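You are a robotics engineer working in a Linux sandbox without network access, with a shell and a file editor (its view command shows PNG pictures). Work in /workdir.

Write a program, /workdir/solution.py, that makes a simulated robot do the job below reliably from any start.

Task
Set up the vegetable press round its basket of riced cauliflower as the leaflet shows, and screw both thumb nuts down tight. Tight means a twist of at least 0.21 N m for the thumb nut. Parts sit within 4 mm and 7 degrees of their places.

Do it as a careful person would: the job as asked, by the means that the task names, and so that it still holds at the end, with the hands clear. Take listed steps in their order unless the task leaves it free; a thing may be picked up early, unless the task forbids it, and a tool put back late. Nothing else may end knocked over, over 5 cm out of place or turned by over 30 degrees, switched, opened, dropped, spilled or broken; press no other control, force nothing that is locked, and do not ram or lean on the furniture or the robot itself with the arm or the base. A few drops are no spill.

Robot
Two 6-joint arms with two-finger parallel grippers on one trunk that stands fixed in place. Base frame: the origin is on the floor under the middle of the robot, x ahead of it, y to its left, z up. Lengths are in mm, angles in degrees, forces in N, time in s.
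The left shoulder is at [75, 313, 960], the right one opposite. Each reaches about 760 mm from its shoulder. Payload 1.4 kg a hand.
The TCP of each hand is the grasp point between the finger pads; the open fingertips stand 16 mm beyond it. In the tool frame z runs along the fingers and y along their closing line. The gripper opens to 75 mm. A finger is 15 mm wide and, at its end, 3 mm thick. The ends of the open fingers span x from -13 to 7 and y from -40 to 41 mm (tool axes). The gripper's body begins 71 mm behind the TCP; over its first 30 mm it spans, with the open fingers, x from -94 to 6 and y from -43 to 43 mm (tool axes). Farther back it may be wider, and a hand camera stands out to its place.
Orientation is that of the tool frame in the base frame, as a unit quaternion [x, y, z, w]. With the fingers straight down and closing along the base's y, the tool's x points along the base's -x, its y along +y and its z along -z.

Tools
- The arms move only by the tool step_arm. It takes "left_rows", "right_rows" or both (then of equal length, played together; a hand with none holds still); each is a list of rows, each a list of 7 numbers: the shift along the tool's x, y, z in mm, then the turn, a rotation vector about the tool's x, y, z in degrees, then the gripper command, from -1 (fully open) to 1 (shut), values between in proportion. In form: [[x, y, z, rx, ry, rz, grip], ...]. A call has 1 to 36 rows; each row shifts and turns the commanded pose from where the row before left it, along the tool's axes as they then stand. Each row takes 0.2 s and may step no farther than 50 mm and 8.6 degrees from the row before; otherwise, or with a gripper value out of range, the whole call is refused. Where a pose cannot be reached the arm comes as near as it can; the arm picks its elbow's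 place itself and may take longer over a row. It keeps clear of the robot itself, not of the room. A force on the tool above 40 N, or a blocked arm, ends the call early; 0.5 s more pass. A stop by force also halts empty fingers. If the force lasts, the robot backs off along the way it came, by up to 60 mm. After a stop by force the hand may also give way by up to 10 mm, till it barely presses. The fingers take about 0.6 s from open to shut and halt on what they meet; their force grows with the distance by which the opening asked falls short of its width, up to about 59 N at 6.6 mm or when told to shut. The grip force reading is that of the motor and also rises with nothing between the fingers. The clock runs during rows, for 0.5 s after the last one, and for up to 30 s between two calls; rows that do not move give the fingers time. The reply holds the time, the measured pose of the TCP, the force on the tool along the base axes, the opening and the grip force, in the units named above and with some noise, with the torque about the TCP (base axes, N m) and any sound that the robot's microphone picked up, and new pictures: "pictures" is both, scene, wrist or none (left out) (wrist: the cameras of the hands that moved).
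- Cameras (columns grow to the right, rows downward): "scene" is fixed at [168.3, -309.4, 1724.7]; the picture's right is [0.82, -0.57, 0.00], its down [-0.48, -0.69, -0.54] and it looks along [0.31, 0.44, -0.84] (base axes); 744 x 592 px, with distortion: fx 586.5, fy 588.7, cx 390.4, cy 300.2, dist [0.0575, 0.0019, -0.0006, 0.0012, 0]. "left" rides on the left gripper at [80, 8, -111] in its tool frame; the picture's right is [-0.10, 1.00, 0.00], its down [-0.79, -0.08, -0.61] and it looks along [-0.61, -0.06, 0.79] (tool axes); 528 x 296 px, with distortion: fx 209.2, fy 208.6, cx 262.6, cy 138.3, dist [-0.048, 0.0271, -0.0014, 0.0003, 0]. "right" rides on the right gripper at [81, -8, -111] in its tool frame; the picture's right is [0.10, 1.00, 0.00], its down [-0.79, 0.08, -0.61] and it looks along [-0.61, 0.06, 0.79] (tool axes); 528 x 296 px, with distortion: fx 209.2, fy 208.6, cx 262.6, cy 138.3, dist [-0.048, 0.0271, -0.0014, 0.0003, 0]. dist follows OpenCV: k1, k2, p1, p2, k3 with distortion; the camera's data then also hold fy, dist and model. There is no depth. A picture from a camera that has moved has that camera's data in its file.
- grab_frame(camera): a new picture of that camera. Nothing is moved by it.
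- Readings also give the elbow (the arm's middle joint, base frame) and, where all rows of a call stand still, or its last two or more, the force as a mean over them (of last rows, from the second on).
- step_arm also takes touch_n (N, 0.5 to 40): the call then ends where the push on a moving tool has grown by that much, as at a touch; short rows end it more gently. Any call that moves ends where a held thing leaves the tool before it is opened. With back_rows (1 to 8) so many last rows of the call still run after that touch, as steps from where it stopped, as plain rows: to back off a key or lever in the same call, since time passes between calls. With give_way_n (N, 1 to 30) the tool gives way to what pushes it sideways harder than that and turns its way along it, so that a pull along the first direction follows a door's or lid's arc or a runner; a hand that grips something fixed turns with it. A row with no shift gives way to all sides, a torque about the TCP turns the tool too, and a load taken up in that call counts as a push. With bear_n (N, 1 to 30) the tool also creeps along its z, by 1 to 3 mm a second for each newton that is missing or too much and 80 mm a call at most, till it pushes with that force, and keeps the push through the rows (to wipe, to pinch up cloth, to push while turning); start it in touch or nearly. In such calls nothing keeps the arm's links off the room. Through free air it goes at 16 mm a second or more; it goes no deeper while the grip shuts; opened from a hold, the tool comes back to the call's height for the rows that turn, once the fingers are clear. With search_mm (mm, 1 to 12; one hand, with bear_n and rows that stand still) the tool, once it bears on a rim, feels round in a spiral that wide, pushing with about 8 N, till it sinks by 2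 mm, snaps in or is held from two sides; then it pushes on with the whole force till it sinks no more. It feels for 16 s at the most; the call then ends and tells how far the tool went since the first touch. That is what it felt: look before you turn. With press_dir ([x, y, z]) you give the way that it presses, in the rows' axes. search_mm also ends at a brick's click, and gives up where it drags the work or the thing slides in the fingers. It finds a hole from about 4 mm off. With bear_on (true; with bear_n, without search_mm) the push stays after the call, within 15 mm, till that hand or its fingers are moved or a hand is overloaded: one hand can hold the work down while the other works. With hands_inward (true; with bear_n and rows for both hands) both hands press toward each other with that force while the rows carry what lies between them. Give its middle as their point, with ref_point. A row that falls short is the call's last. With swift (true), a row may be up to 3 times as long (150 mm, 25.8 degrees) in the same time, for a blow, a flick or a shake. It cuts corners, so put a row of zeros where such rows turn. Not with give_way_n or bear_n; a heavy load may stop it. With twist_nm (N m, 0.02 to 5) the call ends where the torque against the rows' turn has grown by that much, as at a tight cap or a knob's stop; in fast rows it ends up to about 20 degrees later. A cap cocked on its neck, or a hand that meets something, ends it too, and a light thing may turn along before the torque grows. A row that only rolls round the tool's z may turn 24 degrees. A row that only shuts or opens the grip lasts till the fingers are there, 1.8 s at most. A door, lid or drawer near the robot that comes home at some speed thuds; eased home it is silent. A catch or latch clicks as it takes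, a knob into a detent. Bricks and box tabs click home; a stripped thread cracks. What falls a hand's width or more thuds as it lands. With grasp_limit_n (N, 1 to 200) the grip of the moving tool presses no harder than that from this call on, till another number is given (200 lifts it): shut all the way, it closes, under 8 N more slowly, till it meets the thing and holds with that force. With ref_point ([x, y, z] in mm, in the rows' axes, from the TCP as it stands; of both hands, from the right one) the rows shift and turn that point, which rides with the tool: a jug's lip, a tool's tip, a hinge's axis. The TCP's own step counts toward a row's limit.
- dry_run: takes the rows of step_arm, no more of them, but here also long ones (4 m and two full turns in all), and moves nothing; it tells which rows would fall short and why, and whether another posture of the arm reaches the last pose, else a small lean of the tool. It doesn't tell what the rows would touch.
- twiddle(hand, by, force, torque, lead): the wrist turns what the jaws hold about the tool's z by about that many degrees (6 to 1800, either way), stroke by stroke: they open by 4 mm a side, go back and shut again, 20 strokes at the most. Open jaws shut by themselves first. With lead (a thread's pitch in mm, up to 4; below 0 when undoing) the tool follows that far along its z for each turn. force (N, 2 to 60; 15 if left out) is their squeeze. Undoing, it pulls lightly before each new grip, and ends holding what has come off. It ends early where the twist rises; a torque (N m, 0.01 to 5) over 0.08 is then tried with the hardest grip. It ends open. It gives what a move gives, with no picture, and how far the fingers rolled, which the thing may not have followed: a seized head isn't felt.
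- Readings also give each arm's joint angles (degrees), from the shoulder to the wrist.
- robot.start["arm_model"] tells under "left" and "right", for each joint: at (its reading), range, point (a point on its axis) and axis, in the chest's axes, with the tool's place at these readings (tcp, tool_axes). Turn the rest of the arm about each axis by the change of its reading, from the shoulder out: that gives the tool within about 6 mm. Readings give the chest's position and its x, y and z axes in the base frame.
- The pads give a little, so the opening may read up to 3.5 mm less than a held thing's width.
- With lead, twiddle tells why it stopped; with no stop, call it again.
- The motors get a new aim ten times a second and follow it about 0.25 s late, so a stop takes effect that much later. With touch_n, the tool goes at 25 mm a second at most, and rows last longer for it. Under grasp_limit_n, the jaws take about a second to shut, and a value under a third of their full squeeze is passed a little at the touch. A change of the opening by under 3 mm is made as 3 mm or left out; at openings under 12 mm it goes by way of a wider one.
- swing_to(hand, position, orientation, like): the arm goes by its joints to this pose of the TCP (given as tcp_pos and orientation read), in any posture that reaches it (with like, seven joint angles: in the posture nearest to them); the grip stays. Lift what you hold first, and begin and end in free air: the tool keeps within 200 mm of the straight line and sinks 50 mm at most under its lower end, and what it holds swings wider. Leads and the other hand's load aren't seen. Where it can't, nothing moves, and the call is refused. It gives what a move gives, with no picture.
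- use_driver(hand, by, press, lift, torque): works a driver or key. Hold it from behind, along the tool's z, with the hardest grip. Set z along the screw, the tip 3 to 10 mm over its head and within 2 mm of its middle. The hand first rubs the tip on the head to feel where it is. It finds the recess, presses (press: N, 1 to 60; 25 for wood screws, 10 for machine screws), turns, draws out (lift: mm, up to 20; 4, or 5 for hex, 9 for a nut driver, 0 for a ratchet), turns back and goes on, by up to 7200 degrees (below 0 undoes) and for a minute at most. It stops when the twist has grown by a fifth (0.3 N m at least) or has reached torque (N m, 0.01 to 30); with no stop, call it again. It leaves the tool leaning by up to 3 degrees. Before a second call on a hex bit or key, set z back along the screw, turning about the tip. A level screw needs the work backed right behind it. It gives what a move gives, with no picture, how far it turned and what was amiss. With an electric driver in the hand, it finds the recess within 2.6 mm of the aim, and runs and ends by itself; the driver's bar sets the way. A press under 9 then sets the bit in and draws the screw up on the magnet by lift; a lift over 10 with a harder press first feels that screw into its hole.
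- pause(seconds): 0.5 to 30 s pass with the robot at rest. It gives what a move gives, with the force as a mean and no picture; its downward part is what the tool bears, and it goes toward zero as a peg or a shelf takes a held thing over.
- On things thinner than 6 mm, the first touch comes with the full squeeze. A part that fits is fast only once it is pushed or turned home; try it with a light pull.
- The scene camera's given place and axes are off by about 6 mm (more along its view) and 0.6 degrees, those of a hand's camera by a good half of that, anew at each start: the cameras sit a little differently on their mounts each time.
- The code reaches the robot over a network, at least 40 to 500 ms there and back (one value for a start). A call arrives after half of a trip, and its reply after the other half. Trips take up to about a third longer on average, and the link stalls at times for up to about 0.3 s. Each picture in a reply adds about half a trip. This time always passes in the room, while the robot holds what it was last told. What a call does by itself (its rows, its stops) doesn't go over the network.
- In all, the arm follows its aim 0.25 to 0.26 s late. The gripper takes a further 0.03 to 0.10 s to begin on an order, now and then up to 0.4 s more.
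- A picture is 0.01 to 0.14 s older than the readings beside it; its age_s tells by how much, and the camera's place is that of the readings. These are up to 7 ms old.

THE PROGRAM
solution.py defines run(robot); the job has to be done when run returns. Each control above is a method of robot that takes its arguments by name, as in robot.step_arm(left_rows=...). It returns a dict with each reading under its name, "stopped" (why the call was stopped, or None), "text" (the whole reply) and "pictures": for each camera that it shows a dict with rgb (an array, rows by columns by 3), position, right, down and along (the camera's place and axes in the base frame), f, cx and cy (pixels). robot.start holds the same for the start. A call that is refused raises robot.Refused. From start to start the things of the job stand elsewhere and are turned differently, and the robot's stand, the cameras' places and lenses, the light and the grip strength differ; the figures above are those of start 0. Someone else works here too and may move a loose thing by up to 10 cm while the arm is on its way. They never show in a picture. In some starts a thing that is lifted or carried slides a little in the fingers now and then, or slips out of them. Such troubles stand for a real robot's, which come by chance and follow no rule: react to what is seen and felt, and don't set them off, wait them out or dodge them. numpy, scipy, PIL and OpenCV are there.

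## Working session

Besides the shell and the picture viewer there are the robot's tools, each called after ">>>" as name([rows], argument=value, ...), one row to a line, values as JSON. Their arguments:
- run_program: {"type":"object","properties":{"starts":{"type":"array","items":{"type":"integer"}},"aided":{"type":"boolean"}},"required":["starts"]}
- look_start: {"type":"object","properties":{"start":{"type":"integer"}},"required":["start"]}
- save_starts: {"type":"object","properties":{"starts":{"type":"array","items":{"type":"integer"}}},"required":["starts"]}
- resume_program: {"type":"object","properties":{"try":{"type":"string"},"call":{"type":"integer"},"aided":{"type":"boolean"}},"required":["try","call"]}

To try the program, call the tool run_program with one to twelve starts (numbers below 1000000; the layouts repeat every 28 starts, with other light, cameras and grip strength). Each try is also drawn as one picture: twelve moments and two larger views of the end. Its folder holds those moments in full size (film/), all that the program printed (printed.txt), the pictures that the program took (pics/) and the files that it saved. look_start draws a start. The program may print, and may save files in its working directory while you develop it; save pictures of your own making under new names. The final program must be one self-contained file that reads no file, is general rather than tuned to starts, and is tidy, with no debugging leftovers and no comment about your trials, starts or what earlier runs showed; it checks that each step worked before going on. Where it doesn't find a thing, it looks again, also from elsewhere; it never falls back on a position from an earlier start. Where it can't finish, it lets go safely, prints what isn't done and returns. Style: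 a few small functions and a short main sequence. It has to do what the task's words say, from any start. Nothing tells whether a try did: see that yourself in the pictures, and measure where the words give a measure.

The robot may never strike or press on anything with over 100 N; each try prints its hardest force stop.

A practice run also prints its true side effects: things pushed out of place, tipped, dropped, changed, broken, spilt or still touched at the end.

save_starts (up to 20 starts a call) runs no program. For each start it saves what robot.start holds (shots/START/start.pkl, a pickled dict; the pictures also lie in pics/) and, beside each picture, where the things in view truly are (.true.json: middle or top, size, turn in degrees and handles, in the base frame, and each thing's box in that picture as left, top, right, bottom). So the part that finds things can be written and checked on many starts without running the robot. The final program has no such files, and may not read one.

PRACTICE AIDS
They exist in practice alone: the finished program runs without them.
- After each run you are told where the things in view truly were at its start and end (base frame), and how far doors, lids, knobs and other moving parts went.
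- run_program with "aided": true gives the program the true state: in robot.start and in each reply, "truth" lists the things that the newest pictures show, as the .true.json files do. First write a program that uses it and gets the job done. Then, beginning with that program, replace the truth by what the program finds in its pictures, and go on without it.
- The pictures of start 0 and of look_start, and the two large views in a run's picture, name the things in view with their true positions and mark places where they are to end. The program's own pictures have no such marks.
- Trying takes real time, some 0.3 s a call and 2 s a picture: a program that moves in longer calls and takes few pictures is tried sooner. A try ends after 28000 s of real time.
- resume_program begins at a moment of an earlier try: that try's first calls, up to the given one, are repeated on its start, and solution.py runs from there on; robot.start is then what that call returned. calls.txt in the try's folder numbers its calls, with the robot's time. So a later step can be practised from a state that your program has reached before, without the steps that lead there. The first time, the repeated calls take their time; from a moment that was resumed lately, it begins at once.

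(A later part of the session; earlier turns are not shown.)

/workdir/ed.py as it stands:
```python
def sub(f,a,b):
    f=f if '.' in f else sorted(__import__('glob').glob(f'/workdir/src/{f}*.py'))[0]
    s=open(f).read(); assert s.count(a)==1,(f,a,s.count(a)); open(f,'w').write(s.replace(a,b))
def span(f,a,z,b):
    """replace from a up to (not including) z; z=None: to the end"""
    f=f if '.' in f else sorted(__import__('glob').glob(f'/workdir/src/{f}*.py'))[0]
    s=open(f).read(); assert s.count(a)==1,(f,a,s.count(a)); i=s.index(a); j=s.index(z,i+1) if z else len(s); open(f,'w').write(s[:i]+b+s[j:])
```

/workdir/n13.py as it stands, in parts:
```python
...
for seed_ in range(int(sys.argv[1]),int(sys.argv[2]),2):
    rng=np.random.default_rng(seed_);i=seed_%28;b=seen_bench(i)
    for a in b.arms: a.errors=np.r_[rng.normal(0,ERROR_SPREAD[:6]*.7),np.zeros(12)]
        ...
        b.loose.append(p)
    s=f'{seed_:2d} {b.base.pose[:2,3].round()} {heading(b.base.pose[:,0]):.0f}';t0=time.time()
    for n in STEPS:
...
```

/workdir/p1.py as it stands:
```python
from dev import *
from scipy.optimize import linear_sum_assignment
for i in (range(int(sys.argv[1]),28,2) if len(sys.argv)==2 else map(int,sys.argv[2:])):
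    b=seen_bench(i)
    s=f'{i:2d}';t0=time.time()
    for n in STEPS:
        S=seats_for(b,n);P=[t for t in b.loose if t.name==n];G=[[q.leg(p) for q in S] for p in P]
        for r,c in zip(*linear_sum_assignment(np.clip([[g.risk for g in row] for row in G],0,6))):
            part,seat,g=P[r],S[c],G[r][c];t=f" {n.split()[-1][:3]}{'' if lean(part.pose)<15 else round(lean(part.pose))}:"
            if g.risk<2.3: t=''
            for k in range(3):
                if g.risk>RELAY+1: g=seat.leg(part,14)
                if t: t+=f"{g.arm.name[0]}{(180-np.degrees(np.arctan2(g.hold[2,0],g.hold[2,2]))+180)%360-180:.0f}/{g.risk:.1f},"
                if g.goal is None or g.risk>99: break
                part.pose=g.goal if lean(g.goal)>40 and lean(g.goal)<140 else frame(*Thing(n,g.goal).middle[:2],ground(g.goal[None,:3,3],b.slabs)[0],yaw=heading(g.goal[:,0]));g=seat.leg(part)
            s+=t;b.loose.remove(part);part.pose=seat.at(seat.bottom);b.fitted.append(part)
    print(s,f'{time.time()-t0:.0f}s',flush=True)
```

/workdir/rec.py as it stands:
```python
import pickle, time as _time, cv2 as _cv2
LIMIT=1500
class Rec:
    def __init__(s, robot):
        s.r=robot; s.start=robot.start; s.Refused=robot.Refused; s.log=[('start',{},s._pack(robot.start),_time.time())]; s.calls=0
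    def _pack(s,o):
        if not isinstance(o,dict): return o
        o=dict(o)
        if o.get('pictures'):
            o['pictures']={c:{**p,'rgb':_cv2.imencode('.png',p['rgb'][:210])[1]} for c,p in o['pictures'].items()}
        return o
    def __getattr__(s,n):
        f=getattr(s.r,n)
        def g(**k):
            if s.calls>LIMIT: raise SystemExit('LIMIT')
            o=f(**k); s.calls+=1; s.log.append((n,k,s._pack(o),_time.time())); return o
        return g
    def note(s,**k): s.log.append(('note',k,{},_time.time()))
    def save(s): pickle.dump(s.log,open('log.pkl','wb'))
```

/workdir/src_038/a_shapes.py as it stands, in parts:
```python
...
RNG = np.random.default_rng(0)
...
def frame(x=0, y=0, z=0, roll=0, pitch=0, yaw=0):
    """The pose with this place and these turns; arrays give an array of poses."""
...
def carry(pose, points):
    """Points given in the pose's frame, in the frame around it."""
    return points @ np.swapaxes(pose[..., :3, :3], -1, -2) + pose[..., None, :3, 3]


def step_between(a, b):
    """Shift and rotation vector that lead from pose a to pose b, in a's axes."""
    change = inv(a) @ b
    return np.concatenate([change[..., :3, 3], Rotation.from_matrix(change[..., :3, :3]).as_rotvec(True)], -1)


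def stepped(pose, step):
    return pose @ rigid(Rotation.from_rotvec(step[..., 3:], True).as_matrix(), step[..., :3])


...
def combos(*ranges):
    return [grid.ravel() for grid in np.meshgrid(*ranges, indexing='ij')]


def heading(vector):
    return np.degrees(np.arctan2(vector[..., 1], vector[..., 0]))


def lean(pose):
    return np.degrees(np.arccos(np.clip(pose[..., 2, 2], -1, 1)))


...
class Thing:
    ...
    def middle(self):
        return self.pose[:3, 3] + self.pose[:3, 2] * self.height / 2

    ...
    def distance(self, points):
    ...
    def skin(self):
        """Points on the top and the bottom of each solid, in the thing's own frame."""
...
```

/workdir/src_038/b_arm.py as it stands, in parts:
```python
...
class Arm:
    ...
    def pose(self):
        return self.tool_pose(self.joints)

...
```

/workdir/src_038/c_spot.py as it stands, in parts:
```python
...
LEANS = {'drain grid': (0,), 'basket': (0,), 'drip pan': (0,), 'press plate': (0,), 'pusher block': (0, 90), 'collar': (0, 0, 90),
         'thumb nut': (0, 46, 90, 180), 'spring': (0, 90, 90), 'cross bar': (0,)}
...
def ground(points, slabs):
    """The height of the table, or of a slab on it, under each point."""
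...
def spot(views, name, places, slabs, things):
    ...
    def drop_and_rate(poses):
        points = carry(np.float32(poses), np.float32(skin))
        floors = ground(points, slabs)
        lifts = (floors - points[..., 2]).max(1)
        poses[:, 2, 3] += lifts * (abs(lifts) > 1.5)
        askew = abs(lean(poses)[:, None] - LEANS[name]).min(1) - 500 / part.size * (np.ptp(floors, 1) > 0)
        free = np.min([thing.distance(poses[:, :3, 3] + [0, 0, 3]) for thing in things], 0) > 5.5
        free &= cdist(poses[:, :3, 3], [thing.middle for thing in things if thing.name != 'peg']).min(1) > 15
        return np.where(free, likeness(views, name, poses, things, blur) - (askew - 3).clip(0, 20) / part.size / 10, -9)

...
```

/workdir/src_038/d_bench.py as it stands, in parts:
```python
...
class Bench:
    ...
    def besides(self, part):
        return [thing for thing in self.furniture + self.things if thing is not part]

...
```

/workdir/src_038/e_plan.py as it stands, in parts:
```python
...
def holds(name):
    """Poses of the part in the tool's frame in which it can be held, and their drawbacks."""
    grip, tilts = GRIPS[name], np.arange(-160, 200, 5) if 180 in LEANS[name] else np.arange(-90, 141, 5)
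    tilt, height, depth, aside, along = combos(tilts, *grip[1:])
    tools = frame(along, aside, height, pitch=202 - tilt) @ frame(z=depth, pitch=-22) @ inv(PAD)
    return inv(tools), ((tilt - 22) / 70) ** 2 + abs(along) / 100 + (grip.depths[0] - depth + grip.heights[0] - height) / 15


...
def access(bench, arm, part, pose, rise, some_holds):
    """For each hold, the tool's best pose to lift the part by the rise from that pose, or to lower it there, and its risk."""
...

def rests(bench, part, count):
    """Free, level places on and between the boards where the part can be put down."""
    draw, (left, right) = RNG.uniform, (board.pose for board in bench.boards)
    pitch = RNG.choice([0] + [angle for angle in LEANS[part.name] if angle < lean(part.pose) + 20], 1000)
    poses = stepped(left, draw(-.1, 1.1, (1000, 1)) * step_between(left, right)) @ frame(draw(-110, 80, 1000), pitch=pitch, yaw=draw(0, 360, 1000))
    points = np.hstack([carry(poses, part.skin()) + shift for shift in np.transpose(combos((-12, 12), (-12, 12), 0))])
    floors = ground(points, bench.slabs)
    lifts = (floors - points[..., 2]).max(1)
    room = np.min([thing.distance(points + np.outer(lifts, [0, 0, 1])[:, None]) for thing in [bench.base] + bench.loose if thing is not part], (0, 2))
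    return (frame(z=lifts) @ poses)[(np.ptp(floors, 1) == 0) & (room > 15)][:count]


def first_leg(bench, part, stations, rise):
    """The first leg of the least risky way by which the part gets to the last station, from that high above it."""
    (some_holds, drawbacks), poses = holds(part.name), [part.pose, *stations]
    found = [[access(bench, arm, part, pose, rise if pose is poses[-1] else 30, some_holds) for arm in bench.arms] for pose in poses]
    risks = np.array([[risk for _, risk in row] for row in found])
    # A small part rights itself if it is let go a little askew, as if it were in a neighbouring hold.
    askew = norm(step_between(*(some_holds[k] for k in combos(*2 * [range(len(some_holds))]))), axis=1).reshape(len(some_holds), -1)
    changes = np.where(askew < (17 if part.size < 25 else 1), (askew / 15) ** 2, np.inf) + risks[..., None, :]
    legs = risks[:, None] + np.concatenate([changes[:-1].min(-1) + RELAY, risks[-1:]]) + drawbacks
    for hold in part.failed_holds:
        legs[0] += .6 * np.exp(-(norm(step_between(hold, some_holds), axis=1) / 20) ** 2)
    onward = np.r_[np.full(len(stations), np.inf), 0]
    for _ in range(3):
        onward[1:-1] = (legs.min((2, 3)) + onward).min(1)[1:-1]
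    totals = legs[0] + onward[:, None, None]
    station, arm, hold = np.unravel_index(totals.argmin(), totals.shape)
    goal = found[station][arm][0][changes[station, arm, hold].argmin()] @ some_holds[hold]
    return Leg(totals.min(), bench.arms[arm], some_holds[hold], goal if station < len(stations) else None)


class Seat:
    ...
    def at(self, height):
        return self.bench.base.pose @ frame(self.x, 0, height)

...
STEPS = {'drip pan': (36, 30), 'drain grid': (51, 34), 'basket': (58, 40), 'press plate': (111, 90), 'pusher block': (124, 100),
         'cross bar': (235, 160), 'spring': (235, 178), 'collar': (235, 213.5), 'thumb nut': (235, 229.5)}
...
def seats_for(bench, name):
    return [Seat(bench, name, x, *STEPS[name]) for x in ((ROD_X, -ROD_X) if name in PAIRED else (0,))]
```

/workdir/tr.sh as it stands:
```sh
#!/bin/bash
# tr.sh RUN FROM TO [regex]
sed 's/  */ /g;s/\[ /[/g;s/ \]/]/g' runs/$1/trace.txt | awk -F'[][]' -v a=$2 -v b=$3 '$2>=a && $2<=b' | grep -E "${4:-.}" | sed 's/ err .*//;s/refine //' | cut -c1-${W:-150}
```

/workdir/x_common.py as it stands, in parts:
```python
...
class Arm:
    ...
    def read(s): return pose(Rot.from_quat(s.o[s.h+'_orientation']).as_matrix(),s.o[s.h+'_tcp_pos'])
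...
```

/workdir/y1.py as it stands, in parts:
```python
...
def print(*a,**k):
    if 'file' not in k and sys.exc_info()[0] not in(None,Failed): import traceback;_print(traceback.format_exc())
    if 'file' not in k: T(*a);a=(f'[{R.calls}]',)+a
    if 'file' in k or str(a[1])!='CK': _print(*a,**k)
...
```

```bash
cd /workdir; pkill -f n13.py; python3 - <<'E'
s=open('n13.py').read()
a=s.index("    rng=np.random");z=s.index("    s=f'{seed_:2d}")
open('dev.py','a').write("def made_up(seed_,upto=None):\n"+s[a:z]+"""    for n in STEPS if upto else ():
        if n==upto: break
        for part,seat in zip([t for t in b.loose if t.name==n],seats_for(b,n)): b.loose.remove(part);part.pose=seat.at(seat.bottom);b.fitted.append(part)
    return b
""")
open('n13.py','w').write(s[:a]+"    b=made_up(seed_)\n"+s[z:])
E
cat > n14.py <<'E'
from dev import *
for sd,n,xy in ((0,'spring',(669,454)),(4,'spring',(753,-66)),(8,'spring',(733,-107)),(19,'spring',(580,-81)),(24,'spring',(693,256)),(30,'spring',(682,245))):
    b=made_up(sd,n);p=min(b.loose,key=lambda t:norm(t.middle[:2]-xy));H=holds(n)[0];F=b.furniture;Lo=b.loose;a=b.arms[int(xy[1]<0)]
    s=f'{sd} board {(inv(b.boards[int(xy[1]<0)].pose)@p.centred)[:2,3].round()} axis {heading(p.pose[:,2])-heading(p.middle-a.root[:3,3]):.0f} reach {norm((p.middle-a.root[:3,3])[:2]):.0f}'
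    for skip in ('leaflet','peg','all'):
        b.furniture=[t for t in F if t.name!=skip and skip!='all'];b.loose=Lo if skip!='all' else [p]
        s+=f' no {skip} {min(access(b,a,p,p.pose,30,H)[1].min() for a in b.arms):.1f}'
    print(s)
b=made_up(11,'cross bar');p=[t for t in b.loose if t.name=='cross bar'][0];H,D=holds(p.name);seat=seats_for(b,p.name)[0];tilts=np.arange(-90,141,5)
def show(tag,r):
    r=r.reshape(len(tilts),-1).min(1);k=np.isfinite(r);print(tag,*(f'{t}:{x:.1f}' for t,x in zip(tilts[k],r[k])))
for a in b.arms:
    show(a.name+' pick',access(b,a,p,p.pose,30,H)[1])
    show(a.name+' seat',access(b,a,p,seat.at(seat.safe),seat.rise,H)[1])
R=rests(b,p,500);print(len(R),[(*r[:2,3].round().astype(int).tolist(),round(heading(r[:,0]))) for r in R if r[1,3]<0][:30])
E
python3 n14.py
```

```text
0 board [225. -71.] axis 10 reach 629 no leaflet 1.4 no peg inf no all 1.3
4 board [257. 117.] axis -19 reach 732 no leaflet inf no peg inf no all inf
8 board [337.  64.] axis -57 reach 700 no leaflet inf no peg inf no all inf
19 board [129. 144.] axis -199 reach 564 no leaflet inf no peg inf no all inf
24 board [ 270. -167.] axis -45 reach 635 no leaflet 2.8 no peg inf no all 2.8
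30 board [238. -90.] axis 5 reach 624 no leaflet 0.3 no peg inf no all 0.3
left pick
left seat 15:0.7 20:0.3 25:0.2 30:0.2 35:0.3 40:0.3 45:0.3 50:0.5 55:0.6 60:0.9 65:1.3
right pick -5:2.8 0:0.9 5:0.8 10:0.8 15:0.8 20:0.8 25:0.8 30:0.8 35:0.8 40:0.8 45:1.1 50:2.1
right seat
29 [(458, -212, -120), (516, -189, -178), (506, -191, 176), (478, -240, -135), (482, -208, -164), (511, -206, -177), (540, -201, -59), (469, -208, 62), (472, -230, -132), (470, -259, 164), (515, -250, 13)]
```

```bash
cd /workdir; python3 - <<'E'
from ed import *
span('e',"def rests(bench, part, count):","def first_leg",'''def rests(bench, part, count):
    """Free places on and between the boards where the part can be put down, with its middle well on the highest ground under it."""
    (left, right), skin = (board.pose for board in bench.boards), part.skin()
    across, ahead, yaw = RNG.uniform([-.1, -110, 0], [1.1, 80, 360], (1000, 3)).T
    pitch = RNG.choice([0] + [angle for angle in LEANS[part.name] if angle < lean(part.pose) + 20], 1000)
    poses = stepped(left, np.outer(across, step_between(left, right))) @ frame(ahead, pitch=pitch, yaw=yaw)
    points = np.hstack([carry(poses, skin) + shift for shift in np.transpose(combos((-12, 12), (-12, 12), 0))])
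    floors = ground(points, bench.slabs)
    lifts, steady = (floors - points[..., 2]).max(1), floors[:, np.tile(norm(skin[:, :2], axis=1) < 52, 4)].min(1) == floors.max(1)
    others = [thing for thing in bench.besides(part) if thing not in bench.boards + bench.fitted]
    room = np.min([thing.distance(points + np.outer(lifts, [0, 0, 1])[:, None]) for thing in others], (0, 2))
    return (frame(z=lifts) @ poses)[steady & (room > 15)][:count]


''')
E
python3 n13.py 11 12 & python3 p1.py 0 3 17; wait; python3 n14.py | tail -1 | cut -c1-100
```

```text
 3 bar:r0/5.3,l40/2.1, 20s
11 [448.  76.] -54 cross bar0@[ 521. -415.]:7.7(pick 0.8 seat 0.2) swing [115, 155]
17 bar:r0/5.4,l45/2.1, 16s
116 [(537, -220, 5), (422, -198, -131), (471, -235, -83), (566, -212, 10), (422, -196, 49), (455, -2
```

```bash
cd /workdir; python3 - <<'E'
from ed import *
sub('c_sp',"for thing in things], 0) > 5.5","for thing in things], 0) > 4.3")
E
W=140 ./tr.sh 037_start353 490 800 | grep -v 'examine ' | awk '/feel_in/{n++; if(n>4)next} !/feel_in/{n=0} 1' | head -70; W=140 ./tr.sh 037_start350 455 495 | grep -v 'examine '
```

```text
[500] align 0.26 [0.25 -0.04 0.39] d [-0.2 -0.1 -0.3] [0.2 0.2 -0.] lean 4.7
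[518] lower feel_in 7.8 left -10.3 1 calls [-13.6 -15.2 -10.3] [398. 141.1 955.7]
[521] lower set_in 10.7 left -1.1 3 calls [-0.8 -1.5 8.7] [397.5 139.6 953.7]
[522] ! ['heard: thud']
[528] sits_at -0.16 [-0.07 -0.24] d [4.1 -0.3 3.1] [-0.8 0.7 -0.] lean 1.0
[532] sits_at -0.14 [-0.22 -0.05] d [5.5 -1.5 2.7] [0.3 -0.2 0.] lean 0.3
[536] spot spring 2 2500 0.41 [372. 135. 789.] 19
[536] examined spring [0.52 0.] [372. 136. 789.] 18
[540] spot spring 2 2500 0.58 [373. 133. 778.] 91
[540] examined spring [0.7 0.67] [373. 134. 778.] 92
[540] take spring right tilt 55 [373. 134. 778.] 92
[543] take 0.31 [0.24 0.37 0.28] d [1.3 0.1 -1.2] [-0.1 -0.1 -0.] lean 92.3
[556] width 16.7 [-1.1 0. 1.3]
[560] align 0.37 [0.39 0.28] d [-0.5 -0.3 0.4] [-0.2 1. 0.] lean 1.7
[565] align 0.39 [0.35 0.4 0.32] d [-0.4 -0.5 0.1] [0.3 2. -0.] lean 1.3
[571] lower feel_in 11.1 left -2.6 2 calls [-0.7 -0.5 -2.6] [410.9 155.6 963.4]
[580] lower set_in 45.4 left 1.0 9 calls [-0.3 -0.5 1.] [410.6 155.2 919.]
[587] sits_at 0.52 [0.48 0.52] d [-1. -0.9 -0.1] [1.1 0.1 -0.] lean 1.1
[587] CK 587 spring
[587] == collar
[593] spot collar 2 2500 0.97 [424. -80. 752.] 4
[593] examined collar [1.21 1.4] [424. -80. 752.] 1
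[593] take collar left tilt 45 [424. -80. 752.] 1
[597] take 0.54 [0.61 0.42 0.45] d [-0.9 -0.7 1.1] [-0.7 0.3 -0.] lean 2.0
[605] width 21.1 [-0.3 0. 0.4]
[609] align 0.29 [0.2 0.3] d [0.2 -0. 0.1] [-0. -0.1 -0.] lean 3.5
[615] align 0.32 [0.27 0.21 0.31] d [0.2 0. 0.2] [0. -0.2 0.] lean 0.5
[628] lower feel_in 14.4 left -0.7 4 calls [-0.1 0.1 -0.7] [589. 88.4 965.2]
[631] lower set_in 11.8 left 0.5 3 calls [0.5 0.3 0.5] [589.6 88.7 954.1]
[638] sits_at 0.35 [0.36 0.29] d [-0.6 0.1 0.7] [0.7 -0.7 -0.] lean 1.0
[642] spot collar 2 2500 0.91 [578. 264. 752.] 0
[642] examined collar [1.1 1.2] [577. 264. 753.] 2
[642] take collar left tilt 25 [577. 264. 753.] 2
[645] take 0.53 [0.43 0.53 0.48] d [-0.4 0.3 1.6] [-0.6 0.1 -0.] lean 2.0
[650] width 22.7 [0.3 0. -0.9]
[654] align 0.51 [0.32 0.54] d [0.2 -0.1 0.2] [0. -0.5 0.] lean 2.5
[658] align 0.38 [0.22 0.24 0.52] d [-0.1 0. -0.] [0. 0.2 0.] lean 1.8
[668] lower feel_in 12.3 left -1.2 4 calls [0.1 -0.3 -1.2] [411.7 155.8 964.8]
[671] lower set_in 11.3 left 0.4 3 calls [0.8 -0.3 0.4] [412.6 155.5 953.9]
[678] sits_at 0.52 [0.46 0.52] d [-0.8 0.1 1.7] [1.3 -0.7 -0.] lean 1.5
[678] CK 678 collar
[678] == thumb nut
[683] spot thumb nut 2 2500 0.8 [318. -41. 750.] 1
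[683] examined thumb nut [0.96 1.08] [317. -42. 749.] 2
[683] take thumb nut left tilt 25 [317. -42. 749.] 2
[687] take 0.45 [0.44 0.36 0.47] d [-0.4 -0.7 1.4] [-0.5 -1.1 0.] lean 1.6
[693] width 31.8 [0.6 0. -0.6]
[697] align 0.44 [0.45 0.38] d [-0.1 -0.1 0.4] [0.1 -0.3 0.] lean 3.6
[701] align 0.32 [0.23 0.24 0.39] d [-0.1 -0.2 0.2] [0.1 -0.2 0.] lean 0.3
[705] lower feel_in 8.1 left 0.5 2 calls [0. -0.1 0.5] [411.6 156. 969.9]
[705] lower set_in 0.4 left 0.4 0 calls [0. 0. 0.4] [411.6 156. 969.9]
[712] sits_at 0.49 [0.48 0.44] d [-0.2 -0.5 -0.5] [-2.3 0.5 0.] lean 2.3
[716] spot thumb nut 2 2500 0.66 [496. 256. 753.] 42
[716] examined thumb nut [0.78 0.85] [496. 257. 754.] 43
[716] take thumb nut left tilt 65 [496. 257. 754.] 43
[719] take 0.31 [0.33 0.35 0.2] d [0.1 0.4 0.8] [0.6 1. -0.] lean 43.7
[726] width 30.8 [0.4 0. -0.9]
[730] align 0.26 [0.07 0.35] d [-0.5 -1.2 1.1] [-0.3 -1.6 -0.] lean 1.6
[739] align 0.19 [0.05 0.15 0.35] d [-0.8 -0.9 0.1] [0. 1.5 -0.] lean 3.3
[753] lower feel_in 9.8 left 5.3 5 calls [0.5 -0.5 5.3] [589.7 87.7 974.7]
[767] lower feel_in 9.0 left 5.1 5 calls [0. -1. 5.2] [588.2 88.3 974.7]
[780] lower feel_in 8.7 left 5.6 4 calls [0.7 0.4 5.7] [590.5 90.9 975.1]
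[793] lower feel_in 7.7 left 5.0 4 calls [1. -0.4 5.5] [589.1 89.5 975.]
[799] lower set_in -0.2 left -0.2 0 calls [0. 0. -0.2] [588.9 85. 969.4]
[456] width 16.0 [0.3 0. -0.3]
[460] align 0.39 [0.18 0.5] d [0.3 0.5 -0.4] [0.3 -0.2 -0.] lean 6.6
[467] align 0.34 [0.19 0.24 0.49] d [-0.5 0.6 -0.1] [0.1 1. 0.] lean 1.3
[473] lower feel_in 12.1 left 1.0 3 calls [0.3 0.3 1.] [566.1 177.5 967.]
[483] lower set_in 49.0 left 20.6 10 calls [0. -0.1 20.8] [566. 177.4 938.8]
[490] sits_at 0.47 [0.54 0.36] d [-0.4 0.7 -1.5] [0.1 1.5 0.] lean 1.5
[490] CK 490 spring
[490] == collar
[495] spot collar 2 2500 0.86 [342. -33. 753.] 1
[495] examined collar [1.07 1.25] [343. -33. 752.] 2
[495] take collar left tilt 20 [343. -33. 752.] 2
```

```bash
cd /workdir && ls && wc -l src/*.py main.txt && cat mk.sh && cat y1.py && cat main.txt
```

```text
__pycache__
b0.py
b1.py
b10.py
b2.py
b3.py
b4.py
b5.py
b6.py
b7.py
b8.py
b9.py
c1.py
c10.py
c11.py
c12.py
c13.py
c2.py
c3.py
c4.py
c5.py
c6.py
c7.py
c8.py
c9.py
cam.py
d1.py
d2.py
d3.py
d4.py
d5.py
d6.py
d7.py
dev.py
ed.py
fit0.py
g4.py
g5.py
g6.py
geo.py
geo2.py
geo3.py
h0.py
h1.py
h10.py
h11.py
h12.py
h13.py
h14.py
h15.py
h2.py
h3.py
h4.py
h5.py
h6.py
h7.py
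h8.py
h9.py
j1.py
j10.py
j11.py
j12.py
j13.py
j2.py
j3.py
j4.py
j5.py
j6.py
j7.py
j8.py
j9.py
k1.py
k2.py
kin.py
lab
lg.py
m1.py
m2.py
m3.py
main.txt
mk.sh
n1.py
n10.py
n11.py
n12.py
n13.py
n14.py
n2.py
n3.py
n4.py
n5.py
n6.py
n7.py
n8.py
n9.py
o0.txt
o1.txt
old_e.txt
p1.py
p2.py
p3.py
p4.py
p5.py
pics
r1.py
rec.py
runs
s1.py
s2.py
s3.py
s4.py
s5.py
s6.py
s7.py
s8.py
seen
shots
shots.py
solution.py
src
src_035
src_036
src_038
src_old
start0
sv.py
t0.py
t1.py
t2.py
t3.py
t4.py
t5.py
t6.py
t7.py
t8.py
tab.py
tr.sh
trace.txt
v
w1.py
w10.py
w2.py
w3.py
w4.py
w5.py
w6.py
w7.py
w8.py
w9.py
x1.py
x10.py
x11.py
x12.py
x13.py
x2.py
x3.py
x4.py
x5.py
x6.py
x7.py
x8.py
x9.py
x_common.py
xdev.py
y1.py
  152 src/a_shapes.py
  256 src/b_arm.py
  381 src/c_sight.py
  125 src/c_spot.py
  216 src/d_bench.py
  111 src/e_plan.py
  320 src/f_work.py
   23 main.txt
 1584 total
#!/bin/bash
( echo 'import os; os.environ["OMP_NUM_THREADS"]=os.environ["OPENBLAS_NUM_THREADS"]="1"'; cat src/*.py main.txt rec.py xdev.py "$@" ) > solution.py
# instrumented full run
LIMIT=2200
import sys
_out=open('trace.txt','w');R=None
def T(*a):
    print(f'[{R.calls}]',*a,file=_out,flush=True)
_print=print
def print(*a,**k):
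    if 'file' not in k and sys.exc_info()[0] not in(None,Failed): import traceback;_print(traceback.format_exc())
    if 'file' not in k: T(*a);a=(f'[{R.calls}]',)+a
    if 'file' in k or str(a[1])!='CK': _print(*a,**k)
def shot(tag,v,*things):
    R.note(shot=tag,call=v.call,items=[(t.name,inv(v.camera)@t.pose) for t in things])
def wrap(owner,name):
    def deco(g):
        f=getattr(owner,name) if owner else globals()[name]
        h=lambda *a,**k:g(f,*a,**k)
        setattr(owner,name,h) if owner else globals().__setitem__(name,h)
    return deco
@wrap(Arm,'look')
def _(f,a):
    v=f(a);v.call=len(R.log)-1;return v
@wrap(None,'spot')
def _(f,views,name,places,*a):
    r=f(views,name,places,*a);T('   spot',name,len(views),len(places),round(r[0],2),Thing(name,r[1]).middle.round(),round(lean(r[1])));return r
@wrap(None,'refine')
def _(f,views,part,things,spread,blurs):
    who=sys._getframe(2).f_code.co_name;p=part.pose;m=f(views,part,things,spread,blurs)
    T('   refine',who,round(m,2),np.array([matcher([v],part,things)(part.pose,1) for v in views]),'d',(part.pose-p)[:3,3].round(1),step_between(p,part.pose)[3:].round(1),'lean',round(lean(part.pose),1),*(['err']+[v.error[:3].round(1) for v in views] if views[0].error.any() else []))
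    if True:
        for v in views[-1 if who=='take' else 0:]: shot(who,v,part,*([t for t in things if t.name=='base'] if v.error.any() else []))
    return m
@wrap(None,'take')
def _(f,b,a,part,hold,views):
    T(' take',part.name,a.name,'tilt',round((270-np.degrees(np.arctan2(hold[2,0],hold[2,2])))%360-90),part.middle.round(),round(lean(part.pose)));f(b,a,part,hold,views);T('   width',a.width,(a.hold-hold)[:3,3].round(1))
@wrap(None,'lower')
def _(f,a,tool,step):
    c=R.calls;z=(a.pose-tool)[2,3];r=f(a,tool,step);T('   lower',sys._getframe(2).f_code.co_name,round(z,1),'left',round(r,1),R.calls-c,'calls',(a.pose-tool)[:3,3].round(1),(a.pose@a.hold)[:3,3].round(1));return r
@wrap(None,'stroke')
def _(f,a,way,*x):
    c=len(R.log);r=f(a,way,*x);T('   stroke',a.name,round(180-lean(way[0])),len(r[0])*5,r[1],*[f"{o[a.name+'_wrist_torque'][2]:.2f}" for n,k,o,t in R.log[c:] if o and o[a.name+'_gripper_force']>20]);return r
@wrap(Arm,'play')
def _(f,a,*x,**k):
    try: return f(a,*x,**k)
    finally:
        s=[l for l in a.reply['text'].split('\n') if l and not l.startswith(('left','right','chest','time','pic','stops so'))]
        if s: T('   !',s)
def main(r):
    global R;R=r;b=resumed(r)
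    try:
        if not b: b=Bench(r);b.survey();checkpoint(b,'survey');T(*[a.errors.round(1) for a in b.arms])
        for name in STEPS:
            if any(t.name==name for t in b.loose): T('==',name);fit_parts(b,name);checkpoint(b,name)
            if name==LAST: break
        else: tighten_nuts(b)
        print('done')
    except Failed as trouble: print(f'Not done: {trouble}.')
    withdraw(b)
LAST=None
@wrap(Bench,'examine')
def _(f,b,part,views):
    r=f(b,part,views);T('   examined',part.name,np.round(r,2),part.middle.round(),round(lean(part.pose)));return r


# ---------------------------------------------------------------- the job

def withdraw(bench):
    """Leaves both hands empty and clear of everything."""
    for finish in (free_hand, Bench.park) if bench.base else ():
        for arm in bench.arms:
            with suppress(Failed):
                finish(bench, arm)


def run(robot):
    bench = Bench(robot)
    try:
        bench.survey()
        for name in STEPS:
            fit_parts(bench, name)
        tighten_nuts(bench)
    except TROUBLES as trouble:
        missing = [name for name in STEPS if sum(part.name == name for part in bench.fitted) <= (name in PAIRED)]
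        print(f'Stopped: {trouble}. Not done:', *(f'fitting a {name},' for name in missing), 'tightening the thumb nuts.')
    withdraw(bench)
```

```bash
cd /workdir && cat src/a_shapes.py src/b_arm.py
```

```text
"""Sets up the vegetable press as its leaflet shows and screws both thumb nuts down tight.

Lengths are in mm, angles in degrees; a pose is a 4 x 4 matrix in the base frame.
"""
from collections import namedtuple
from contextlib import suppress
from functools import cache, cached_property

import cv2
import numpy as np
from numpy.linalg import inv, norm
from scipy.ndimage import distance_transform_edt
from scipy.spatial.distance import cdist
from scipy.spatial.transform import Rotation

RNG = np.random.default_rng(0)


class Failed(Exception):
    """A step did not work."""


TROUBLES = Failed, ValueError, cv2.error  # a picture that shows nothing of use can also upset the arithmetic


# ---------------------------------------------------------------- poses

def frame(x=0, y=0, z=0, roll=0, pitch=0, yaw=0):
    """The pose with this place and these turns; arrays give an array of poses."""
    x, y, z, *turns = np.broadcast_arrays(x, y, z, roll, pitch, yaw)
    (a, b, c), (d, e, f) = np.cos(np.radians(turns)), np.sin(np.radians(turns))
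    cells = [c * b, c * e * d - f * a, c * e * a + f * d, x,
             f * b, f * e * d + c * a, f * e * a - c * d, y,
             -e, b * d, b * a, z, 0 * a, 0 * a, 0 * a, 0 * a + 1]
    return np.stack(cells, -1).reshape(x.shape + (4, 4))


def rigid(rotation, place):
    pose = np.zeros(np.shape(place)[:-1] + (4, 4))
    pose[..., :3, :3], pose[..., :3, 3], pose[..., 3, 3] = rotation, place, 1
    return pose


def carry(pose, points):
    """Points given in the pose's frame, in the frame around it."""
    return points @ np.swapaxes(pose[..., :3, :3], -1, -2) + pose[..., None, :3, 3]


def step_between(a, b):
    """Shift and rotation vector that lead from pose a to pose b, in a's axes."""
    change = inv(a) @ b
    return np.concatenate([change[..., :3, 3], Rotation.from_matrix(change[..., :3, :3]).as_rotvec(True)], -1)


def stepped(pose, step):
    return pose @ rigid(Rotation.from_rotvec(step[..., 3:], True).as_matrix(), step[..., :3])


def line(a, b, shift, turn):
    """Poses from a to b, no more than that shift and turn apart."""
    step = step_between(a, b)
    count = int(max(norm(step[:3]) / shift, norm(step[3:]) / turn)) + 1
    return stepped(a, np.linspace(0, 1, count + 1)[:, None] * step)


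def combos(*ranges):
    return [grid.ravel() for grid in np.meshgrid(*ranges, indexing='ij')]


def heading(vector):
    return np.degrees(np.arctan2(vector[..., 1], vector[..., 0]))


def lean(pose):
    return np.degrees(np.arccos(np.clip(pose[..., 2, 2], -1, 1)))


# ---------------------------------------------------------------- things

TABLE, ROD_TOP, ROD_X = 740, 235, 95
ROUNDING = 1.4  # the rounded top edges of the base and the boards show this much below their tops
Tube = namedtuple('Tube', 'radius low high bore x rings', defaults=(0, 0, 2))
Box = namedtuple('Box', 'half_x half_y low high')
SHAPES = {
    'base': [Box(123.3, 78.9, 5.3, 28.9), Tube(73.3, 28.9, 34.6, 71.2)] + [Tube(3.8, 35, ROD_TOP - 1, 0, x) for x in (ROD_X, -ROD_X)],
    'drip pan': [Tube(68, 0, 24, 64.5), Tube(64.5, 0, 4)],
    'drain grid': [Tube(50.2, 0, 24, 46), Tube(62.5, 3.3, 7)],
    'basket': [Tube(45, 0, 74, 42), Tube(42, 0, 49)],
    'press plate': [Tube(39.7, 3, 10.5), Tube(10.8, 10.5, 34)],
    'pusher block': [Tube(21, 0, 60)],
    'cross bar': [Box(116, 18, 0, 18)] + [Tube(4.8, 0, 18, 0, x) for x in (ROD_X, -ROD_X)],
    'spring': [Tube(8.5, 0, 36, 5.7, rings=4)],
    'collar': [Tube(11, 0, 9, 4.7)],
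    'thumb nut': [Tube(8, 0, 9.5, 4), Tube(15.5, 9.5, 21, 4)],
    'board': [Box(157.2, 134.9, 1.6, 6.6)],
    'peg': [Tube(3.5, 8, 22)],
    'leaflet': [Box(.5, 210, 0, 309)],
    'stand': [Box(174, 415, 800, 882), Box(105, 350, 882, 960)],
    'unseen parts': [Box(500, 900, 0, 85)],
    'wall': [Box(900, 100, 0, 2000)],
}


class Thing:
    """A known shape whose pose has its origin in the middle of its foot."""

    def __init__(self, name, pose):
        self.name, self.pose, self.shape = name, pose, SHAPES[name]
        self.height, self.radius = max(solid.high for solid in self.shape), max(solid[0] for solid in self.shape)
        self.size = norm([self.radius, self.height / 2, getattr(self.shape[0], 'half_y', 0)])
        self.viewing_distance, self.failed_holds, self.seat = 170 + self.radius ** 2 / 120, [], None

    @property
    def middle(self):
        return self.pose[:3, 3] + self.pose[:3, 2] * self.height / 2

    @property
    def centred(self):
        return rigid(self.pose[:3, :3], self.middle)

    def distance(self, points):
        x, y, z = np.moveaxis((points - self.pose[:3, 3]) @ self.pose[:3, :3], -1, 0)
        least = np.inf
        for solid in self.shape:
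            if isinstance(solid, Box):
                aside = corner(abs(x) - solid.half_x, abs(y) - solid.half_y)
            else:
                out = np.hypot(x - solid.x, y)
                aside = np.maximum(out - solid.radius, solid.bore - out) if solid.bore else out - solid.radius
            least = np.minimum(least, corner(aside, np.maximum(solid.low - z, z - solid.high)))
        return least - ROUNDING * (self.name in ('base', 'board'))

    def skin(self):
        """Points on the top and the bottom of each solid, in the thing's own frame."""
        points = []
        for solid in self.shape:
            if isinstance(solid, Box):
                x, y = combos(np.linspace(-solid.half_x, solid.half_x, 20), [-solid.half_y, 0, solid.half_y])
            else:
                out, around = combos(np.arange(solid.radius, solid.bore, -22), np.linspace(0, 2 * np.pi, 4 + int(solid.radius / 3), False))
                x, y = solid.x + out * np.cos(around), out * np.sin(around)
            points += [np.c_[x, y, 0 * x + z] for z in (solid.low, solid.high)]
        return np.vstack(points)

    def nudged(self, values):
        """The pose after a shift and a turn about the thing's middle, in its own axes."""
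        return stepped(self.centred, values) @ frame(z=-self.height / 2)


def corner(a, b):
    """Signed distance to a corner from the signed distances to its two faces."""
    return np.hypot(np.maximum(a, 0), np.maximum(b, 0)) + np.minimum(np.maximum(a, b), 0)


# ---------------------------------------------------------------- the arms

UPPER, FORE, BEND, WRIST, HAND, ASIDE = 264, 252.3, 13.75, 73.8, 166.2, 43.9
LIMITS = np.array([[-148, 173], [-88, 118], [32, 165], [-88, 88], [8, 172], [-118, 118]])
LINK_WEIGHTS = [(11.8, 0, 132), (8.8, 0, 126), (7.8, 0, 50), (7.8, -35, -95)]  # N, at this x and z
SOFTNESS, SLACK = np.array([0, .05, 0, .5, .8, 0]), np.array([.11, .3, .04, .04, .1, 0])  # per N m; either way
FRICTION = np.array([.18, .2, .2, .27, .3, .35])  # how far each joint trails its command when it bears no weight
STIFFNESS = np.array([1.4, 1.4, 1.4, .22, .2, .2])  # N m for each degree that a joint is kept from its command
# The readings make up for the wrist's errors by a step of the whole arm about its root: this much, and this much per degree.
USUAL_STEP, WRIST_STEPS = [.5, 0, -1, 0, -1.15, 0], np.array([[4.1, 0, -.6, 0, 0, 0], [0, -1.4, 0, -.05, 0, -.24], [0, .6, 0, 0, 0, 0]])
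OPEN = 75
# Sections of a finger in tool axes: z, thickness, x of its back edge. Its front edge is straight.
BLADE = np.array([[15.8, 2.4, -4.7], [8, 3.9, -12.2], [0, 5.3, -18.7], [-10, 7, -25], [-20, 11, -31.5],
                  [-30, 15.2, -38], [-40, 19.4, -46], [-56, 24, -93]])
FRONT = 6.6
PAD = frame(1, 0, 12)
# Balls (x, y, z, radius) that cover the upper arm, the forearm, the wrist and the hand.
LINK_BALLS = [
    [[0, 0, z, 55] for z in (130, 200, 264)],
    [[0, 0, z, 50] for z in (70, 130, 190, 252)],
    [[0, 0, 74, 45], [-40, 0, 74, 42], [-72, 0, 74, 42]],
    [[x, y, -84, 22] for x in (-80, -56, -32, -8) for y in (-30, 0, 30)] + [[-44, 0, z, 38] for z in (-115, -145)]
    + [[x, 0, -120, 13] for x in (0, 15, 30, 45, 60, 72)] + [[91, y, -124, 23] for y in (-6, 6)],
]


def links(side, joints):
    """Poses of the upper arm, the forearm, the wrist and the tool."""
    swing, shoulder, elbow, bend, tip, roll = np.moveaxis(joints, -1, 0)
    upper = frame(60, side * 300, 960, yaw=-side * swing) @ frame(20, pitch=shoulder)
    fore = upper @ frame(z=UPPER, pitch=elbow - BEND)
    wrist = fore @ frame(z=FORE, pitch=bend + BEND)
    hand = wrist @ frame(z=WRIST, roll=side * (90 - tip)) @ frame(yaw=-side * roll)
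    return upper, fore, wrist, hand @ frame(ASIDE, 0, HAND)


def solve_joints(side, tool):
    """Joint angles for a tool pose."""
    wrist = (tool @ [-ASIDE, 0, -HAND, 1])[..., :3] - [60, side * 300, 960]
    axes = frame(yaw=-heading(wrist)) @ tool
    pitch = np.arctan2(axes[..., 0, 2], axes[..., 2, 2]) % (2 * np.pi)
    out = np.hypot(wrist[..., 0], wrist[..., 1]) - 20 - WRIST * np.sin(pitch)
    up = wrist[..., 2] - WRIST * np.cos(pitch)
    elbow = np.arccos(np.clip((out ** 2 + up ** 2 - UPPER ** 2 - FORE ** 2) / (2 * UPPER * FORE), -1, 1))
    shoulder = np.arctan2(out, up) - np.arctan2(FORE * np.sin(elbow), UPPER + FORE * np.cos(elbow))
    angles = [-side * np.radians(heading(wrist)), shoulder, elbow, pitch - shoulder - elbow,
              side * np.arcsin(np.clip(axes[..., 1, 2], -1, 1)), -side * np.arctan2(axes[..., 1, 0], axes[..., 1, 1])]
    return np.degrees(np.stack(angles, -1)) + [0, 0, BEND, -BEND, 90, 0]


def finger_balls(width):
    spots = [(x, z, thickness / 2) for z, thickness, back in BLADE
             for x in np.linspace(FRONT - thickness / 2, back + thickness / 2, int((FRONT - back) / (4 + thickness / 2)) + 1)]
    spots += [(back + thickness / 2, z, thickness / 2) for z, thickness, back in (BLADE[:3] + BLADE[1:4]) / 2]
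    return np.array([[x, side * (width / 2 + radius), min(z, BLADE[0, 0] - radius), radius * 1.15] for x, z, radius in spots for side in (1, -1)])


def camera_pose(picture):
    return rigid(Rotation.from_matrix(np.c_[picture['right'], picture['down'], picture['along']]).as_matrix(), picture['position'])


def torques(side, joints, weights):
    """The torque that weights on the links put on each joint."""
    frames = links(side, joints[..., None, :] + np.eye(7, 6))
    energy = sum(weight * (pose @ [x, 0, z, 1])[..., 2] for pose, (weight, x, z) in zip(frames[-len(weights):], weights))
    return np.degrees(energy[..., 6:] - energy[..., :6]) / 1000


def sag(side, joints, push):
    """How far each joint stands beyond its reading while the tool pushes down with that force."""
    torque = torques(side, joints, LINK_WEIGHTS) - torques(side, joints, [(push, 0, 12)])
    return torque * SOFTNESS + np.tanh(torque * 20) * SLACK


class Arm:
    """One arm: where its tool truly is, where it can go, and how it gets there."""

    def __init__(self, robot, name):
        self.robot, self.name, self.side = robot, name, 1 if name == 'left' else -1
        self.reply, self.opening, self.root = robot.start, OPEN, frame(60, self.side * 300, 960)
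        self.read_mount = inv(self.read_pose) @ camera_pose(robot.start['pictures'][name])
        self.errors = np.zeros(18)  # of the joints' zeros, the root's pose and the camera's mount
        self.lag, self.aim, self.push, self.balance = np.zeros(6), self.motors, 0, np.ones(4, np.float32)
        self.other, self.engaged = None, False  # engaged: the fingers are round a part
        self.load = self.hold = self.origin = None  # what it carries, that part's pose in the tool's frame, and where it lay

    def reading(self, key):
        return np.array(self.reply[f'{self.name}_{key}'])

    @property
    def read_pose(self):
        return rigid(Rotation.from_quat(self.reading('orientation')).as_matrix(), self.reading('tcp_pos'))

    @property
    def width(self):
        return float(self.reading('width'))

    @property
    def touching(self):
        force = self.reading('wrist_force')
        return force[2] > 4.5 or norm(force) > 10

    @property
    def motors(self):
        return solve_joints(self.side, self.read_pose)

    @property
    def joints(self):
        return self.motors + sag(self.side, self.motors, self.push) + self.lag

    @property
    def pose(self):
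        return self.tool_pose(self.joints)

    @property
    def mount(self):
        return stepped(self.read_mount, self.errors[..., 12:18])

    def joint_errors(self, joints):
        """How far each joint stands from its reading; its share in the arm's step about the root is 8.6 degrees at the most."""
        step = (USUAL_STEP + self.errors[..., 3:6] @ WRIST_STEPS) * np.tile([1, self.side], 3) + self.errors[..., 6:12]
        shares = 100 * (solve_joints(self.side, stepped(self.root, step / 100) @ inv(self.root) @ links(self.side, joints)[-1]) - joints)
        return self.errors[..., :6] + shares / (abs(shares).max(-1, keepdims=True) / 8.6).clip(1)

    def tool_pose(self, joints):
        return links(self.side, joints + self.joint_errors(joints))[-1]

    def read_joints(self, poses, rounds=6):
        joints = true = solve_joints(self.side, poses)
        for _ in range(rounds):
            joints = true - self.joint_errors(joints.clip(*LIMITS.T + [[-3], [3]]))
        return joints

    def spare(self, poses):
        """Degrees left to the nearest joint limit; below 0 the pose is out of reach."""
        joints = self.read_joints(poses, 1)
        return np.minimum(joints - LIMITS[:, 0], LIMITS[:, 1] - joints).min(-1)

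    def balls(self, poses, width):
        """Middles and radii of the balls that cover the arm at these tool poses."""
        frames = links(self.side, solve_joints(self.side, poses))[:3] + (poses, poses)
        groups = [np.array(group) for group in LINK_BALLS] + [finger_balls(width)]
        middles = [carry(pose, group[:, :3]) for pose, group in zip(frames, groups)]
        return np.concatenate(middles, -2), np.vstack(groups)[:, 3]

    def distance(self, points):
        middles, radii = self.balls(self.pose, self.width)
        return (cdist(points.reshape(-1, 3), middles) - radii).min(1).reshape(points.shape[:-1]) - 15

    def gaps(self, poses, obstacles, width, load=None):
        """At each pose, the room left to the joints, round the arm, and round the fingers with the points of their load."""
        gaps = np.repeat(6 * self.spare(poses)[..., None], 3, -1)
        within = gaps[..., 0] > -30
        if within.any():
            middles, radii = self.balls(poses[within], width)
            if load is not None:
                middles = np.concatenate([middles, carry(poses[within], load)], 1)
                radii = np.r_[radii, np.zeros(len(load))]
            room = np.min([middles[..., 2] - TABLE] + [obstacle.distance(middles) for obstacle in obstacles], 0) - radii
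            gaps[within, 1:] = np.minimum.reduceat(room, [0, sum(map(len, LINK_BALLS))], 1)
        return gaps

    def route(self, goal, obstacles, count=3000):
        """Poses to pass through on a free way to the goal; what is held stays about as upright as it is."""
        ends, load = np.array([self.pose, goal]), carry(self.hold, self.load.skin()) if self.load else None
        end_gaps = self.gaps(ends, obstacles, self.width, load).clip([[-99], [-4]])

        def advance(a, b):
            """A free pose on the line from a to b, and whether it is b."""
            poses = line(a, b, 10, 3)
            wanted = np.minimum(end_gaps - 2 + cdist(poses[:, :3, 3], ends[:, :3, 3])[..., None] * room / 100, room).min(1)
            free = (self.gaps(poses, obstacles, self.width, load) >= wanted).all(1)
            return poses[-1 if free.all() else int(.7 * free.argmin())], free.all()

        def grow(tree, target):
            way = tree[norm(step_between(np.array([way[-1] for way in tree]), target) * [1, 1, 1, 3, 3, 3], axis=1).argmin()]
            stop, arrived = advance(way[-1], target)
            if arrived or not np.allclose(stop, way[-1]):
                tree.append(way + [stop])
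            return stop, arrived

        # Two trees of ways grow from both ends, towards ever wider detours and with ever less room, until they meet.
        trees, tilt = [[[end]] for end in ends], 4 if self.load and self.load.size > 40 else 25
        for attempt in range(count):
            scale, room, side = min(attempt / 500, 1) ** .3, 16 - 8 * attempt / count, attempt % 2
            detour = stepped(ends[0], RNG.random() * step_between(*ends)) if attempt % 3 == 0 else trees[side][RNG.integers(len(trees[side]))][-1]
            nudge = frame(*scale * RNG.normal([-30, 0, 100, 0, 0, 0], [110, 110, 110, tilt, tilt, 35]) * RNG.choice([1, 1, .3]))
            stop, _ = grow(trees[side], rigid((nudge @ detour)[:3, :3], (nudge + detour)[:3, 3]))
            if stop is trees[side][-1][-1] and grow(trees[1 - side], stop)[1]:
                way, stops = trees[0][-1] + trees[1][-1][-2::-1], []
                while len(way) > 1:
                    way = way[next((k for k in range(len(way) - 1, 1, -1) if advance(way[0], way[k])[1]), 1):]
                    stops.append(way[0])
                return stops
        raise Failed(f'no free way for the {self.name} arm')

    def play(self, steps, **options):
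        """Runs rows of shifts and turns at the present opening; returns why they stopped early, if they did."""
        rows = [[*map(float, step), 1 - 2 * float(self.opening) / OPEN] for step in steps]
        for first in range(0, len(rows), 36):
            before = self.joints[0]
            try:
                self.reply = self.robot.step_arm(**{f'{self.name}_rows': rows[first:first + 36]}, **options)
            except self.robot.Refused as refusal:
                raise Failed(f'the robot refuses a move: {refusal}') from refusal
            self.lag[0] = np.clip(self.lag[0] + before - self.joints[0], -SLACK[0], SLACK[0])
            if self.reply['stopped']:
                return self.reply['stopped']

    def check_load(self):
        if part := self.load:
            part.pose = self.pose @ self.hold
            if self.width < GRIPS[part.name].width / 3:
                self.load = None
                raise Failed(f'the {part.name} has slipped out of the fingers')

    def follow(self, stops, pace=40, push=None):
        """Moves in straight lines through the stops, in free air or else pushing down with the given force."""
        poses, self.push = [self.pose], push or 0
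        for stop in stops:
            poses += list(line(poses[-1], stop, pace, 7.6)[1:])
        joints, lead, aims = self.read_joints(np.array(poses)), 0, [links(self.side, self.aim)[-1]]
        commands = joints - sag(self.side, joints, self.push) - self.lag + torques(self.side, joints, [(self.push, 0, 12)]) / STIFFNESS
        frictions = FRICTION + .08 * abs(torques(self.side, joints, LINK_WEIGHTS)) / STIFFNESS
        for change, command, friction in zip(np.diff(joints, axis=0), commands[1:], frictions[1:]):
            lead = np.clip(lead + 3 * change, -friction, friction)
            aims += list(line(aims[-1], links(self.side, command + lead)[-1], 49, 8.5)[1:])
        stopped = self.play(step_between(np.array(aims[:-1]), np.array(aims[1:])))
        self.aim = self.motors if stopped else command + lead
        if push is None and not self.touching:
            self.aim = self.aim.clip(self.motors - friction, self.motors + friction)
        self.check_load()
        if stopped:
            raise Failed(f'the {self.name} arm has met something')

    def settle(self, goal, within=1.2):
        """Repeats a move until the tool is that near to the goal; if it meets something, it eases off."""
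        for _ in range(8):
            miss = step_between(self.pose, goal)
            if norm(miss[:3]) < within and norm(miss[3:]) < within:
                break
            self.follow([goal])
            if self.touching:
                self.follow([frame(z=2) @ self.pose], push=0)
                break

    def set_opening(self, opening):
        if opening != self.opening:
            self.opening = opening
            self.play(np.zeros((1, 6)))

    def look(self):
        self.play(np.zeros((1, 6)), pictures='wrist')
        return View(self, self.reply['pictures'][self.name])
```

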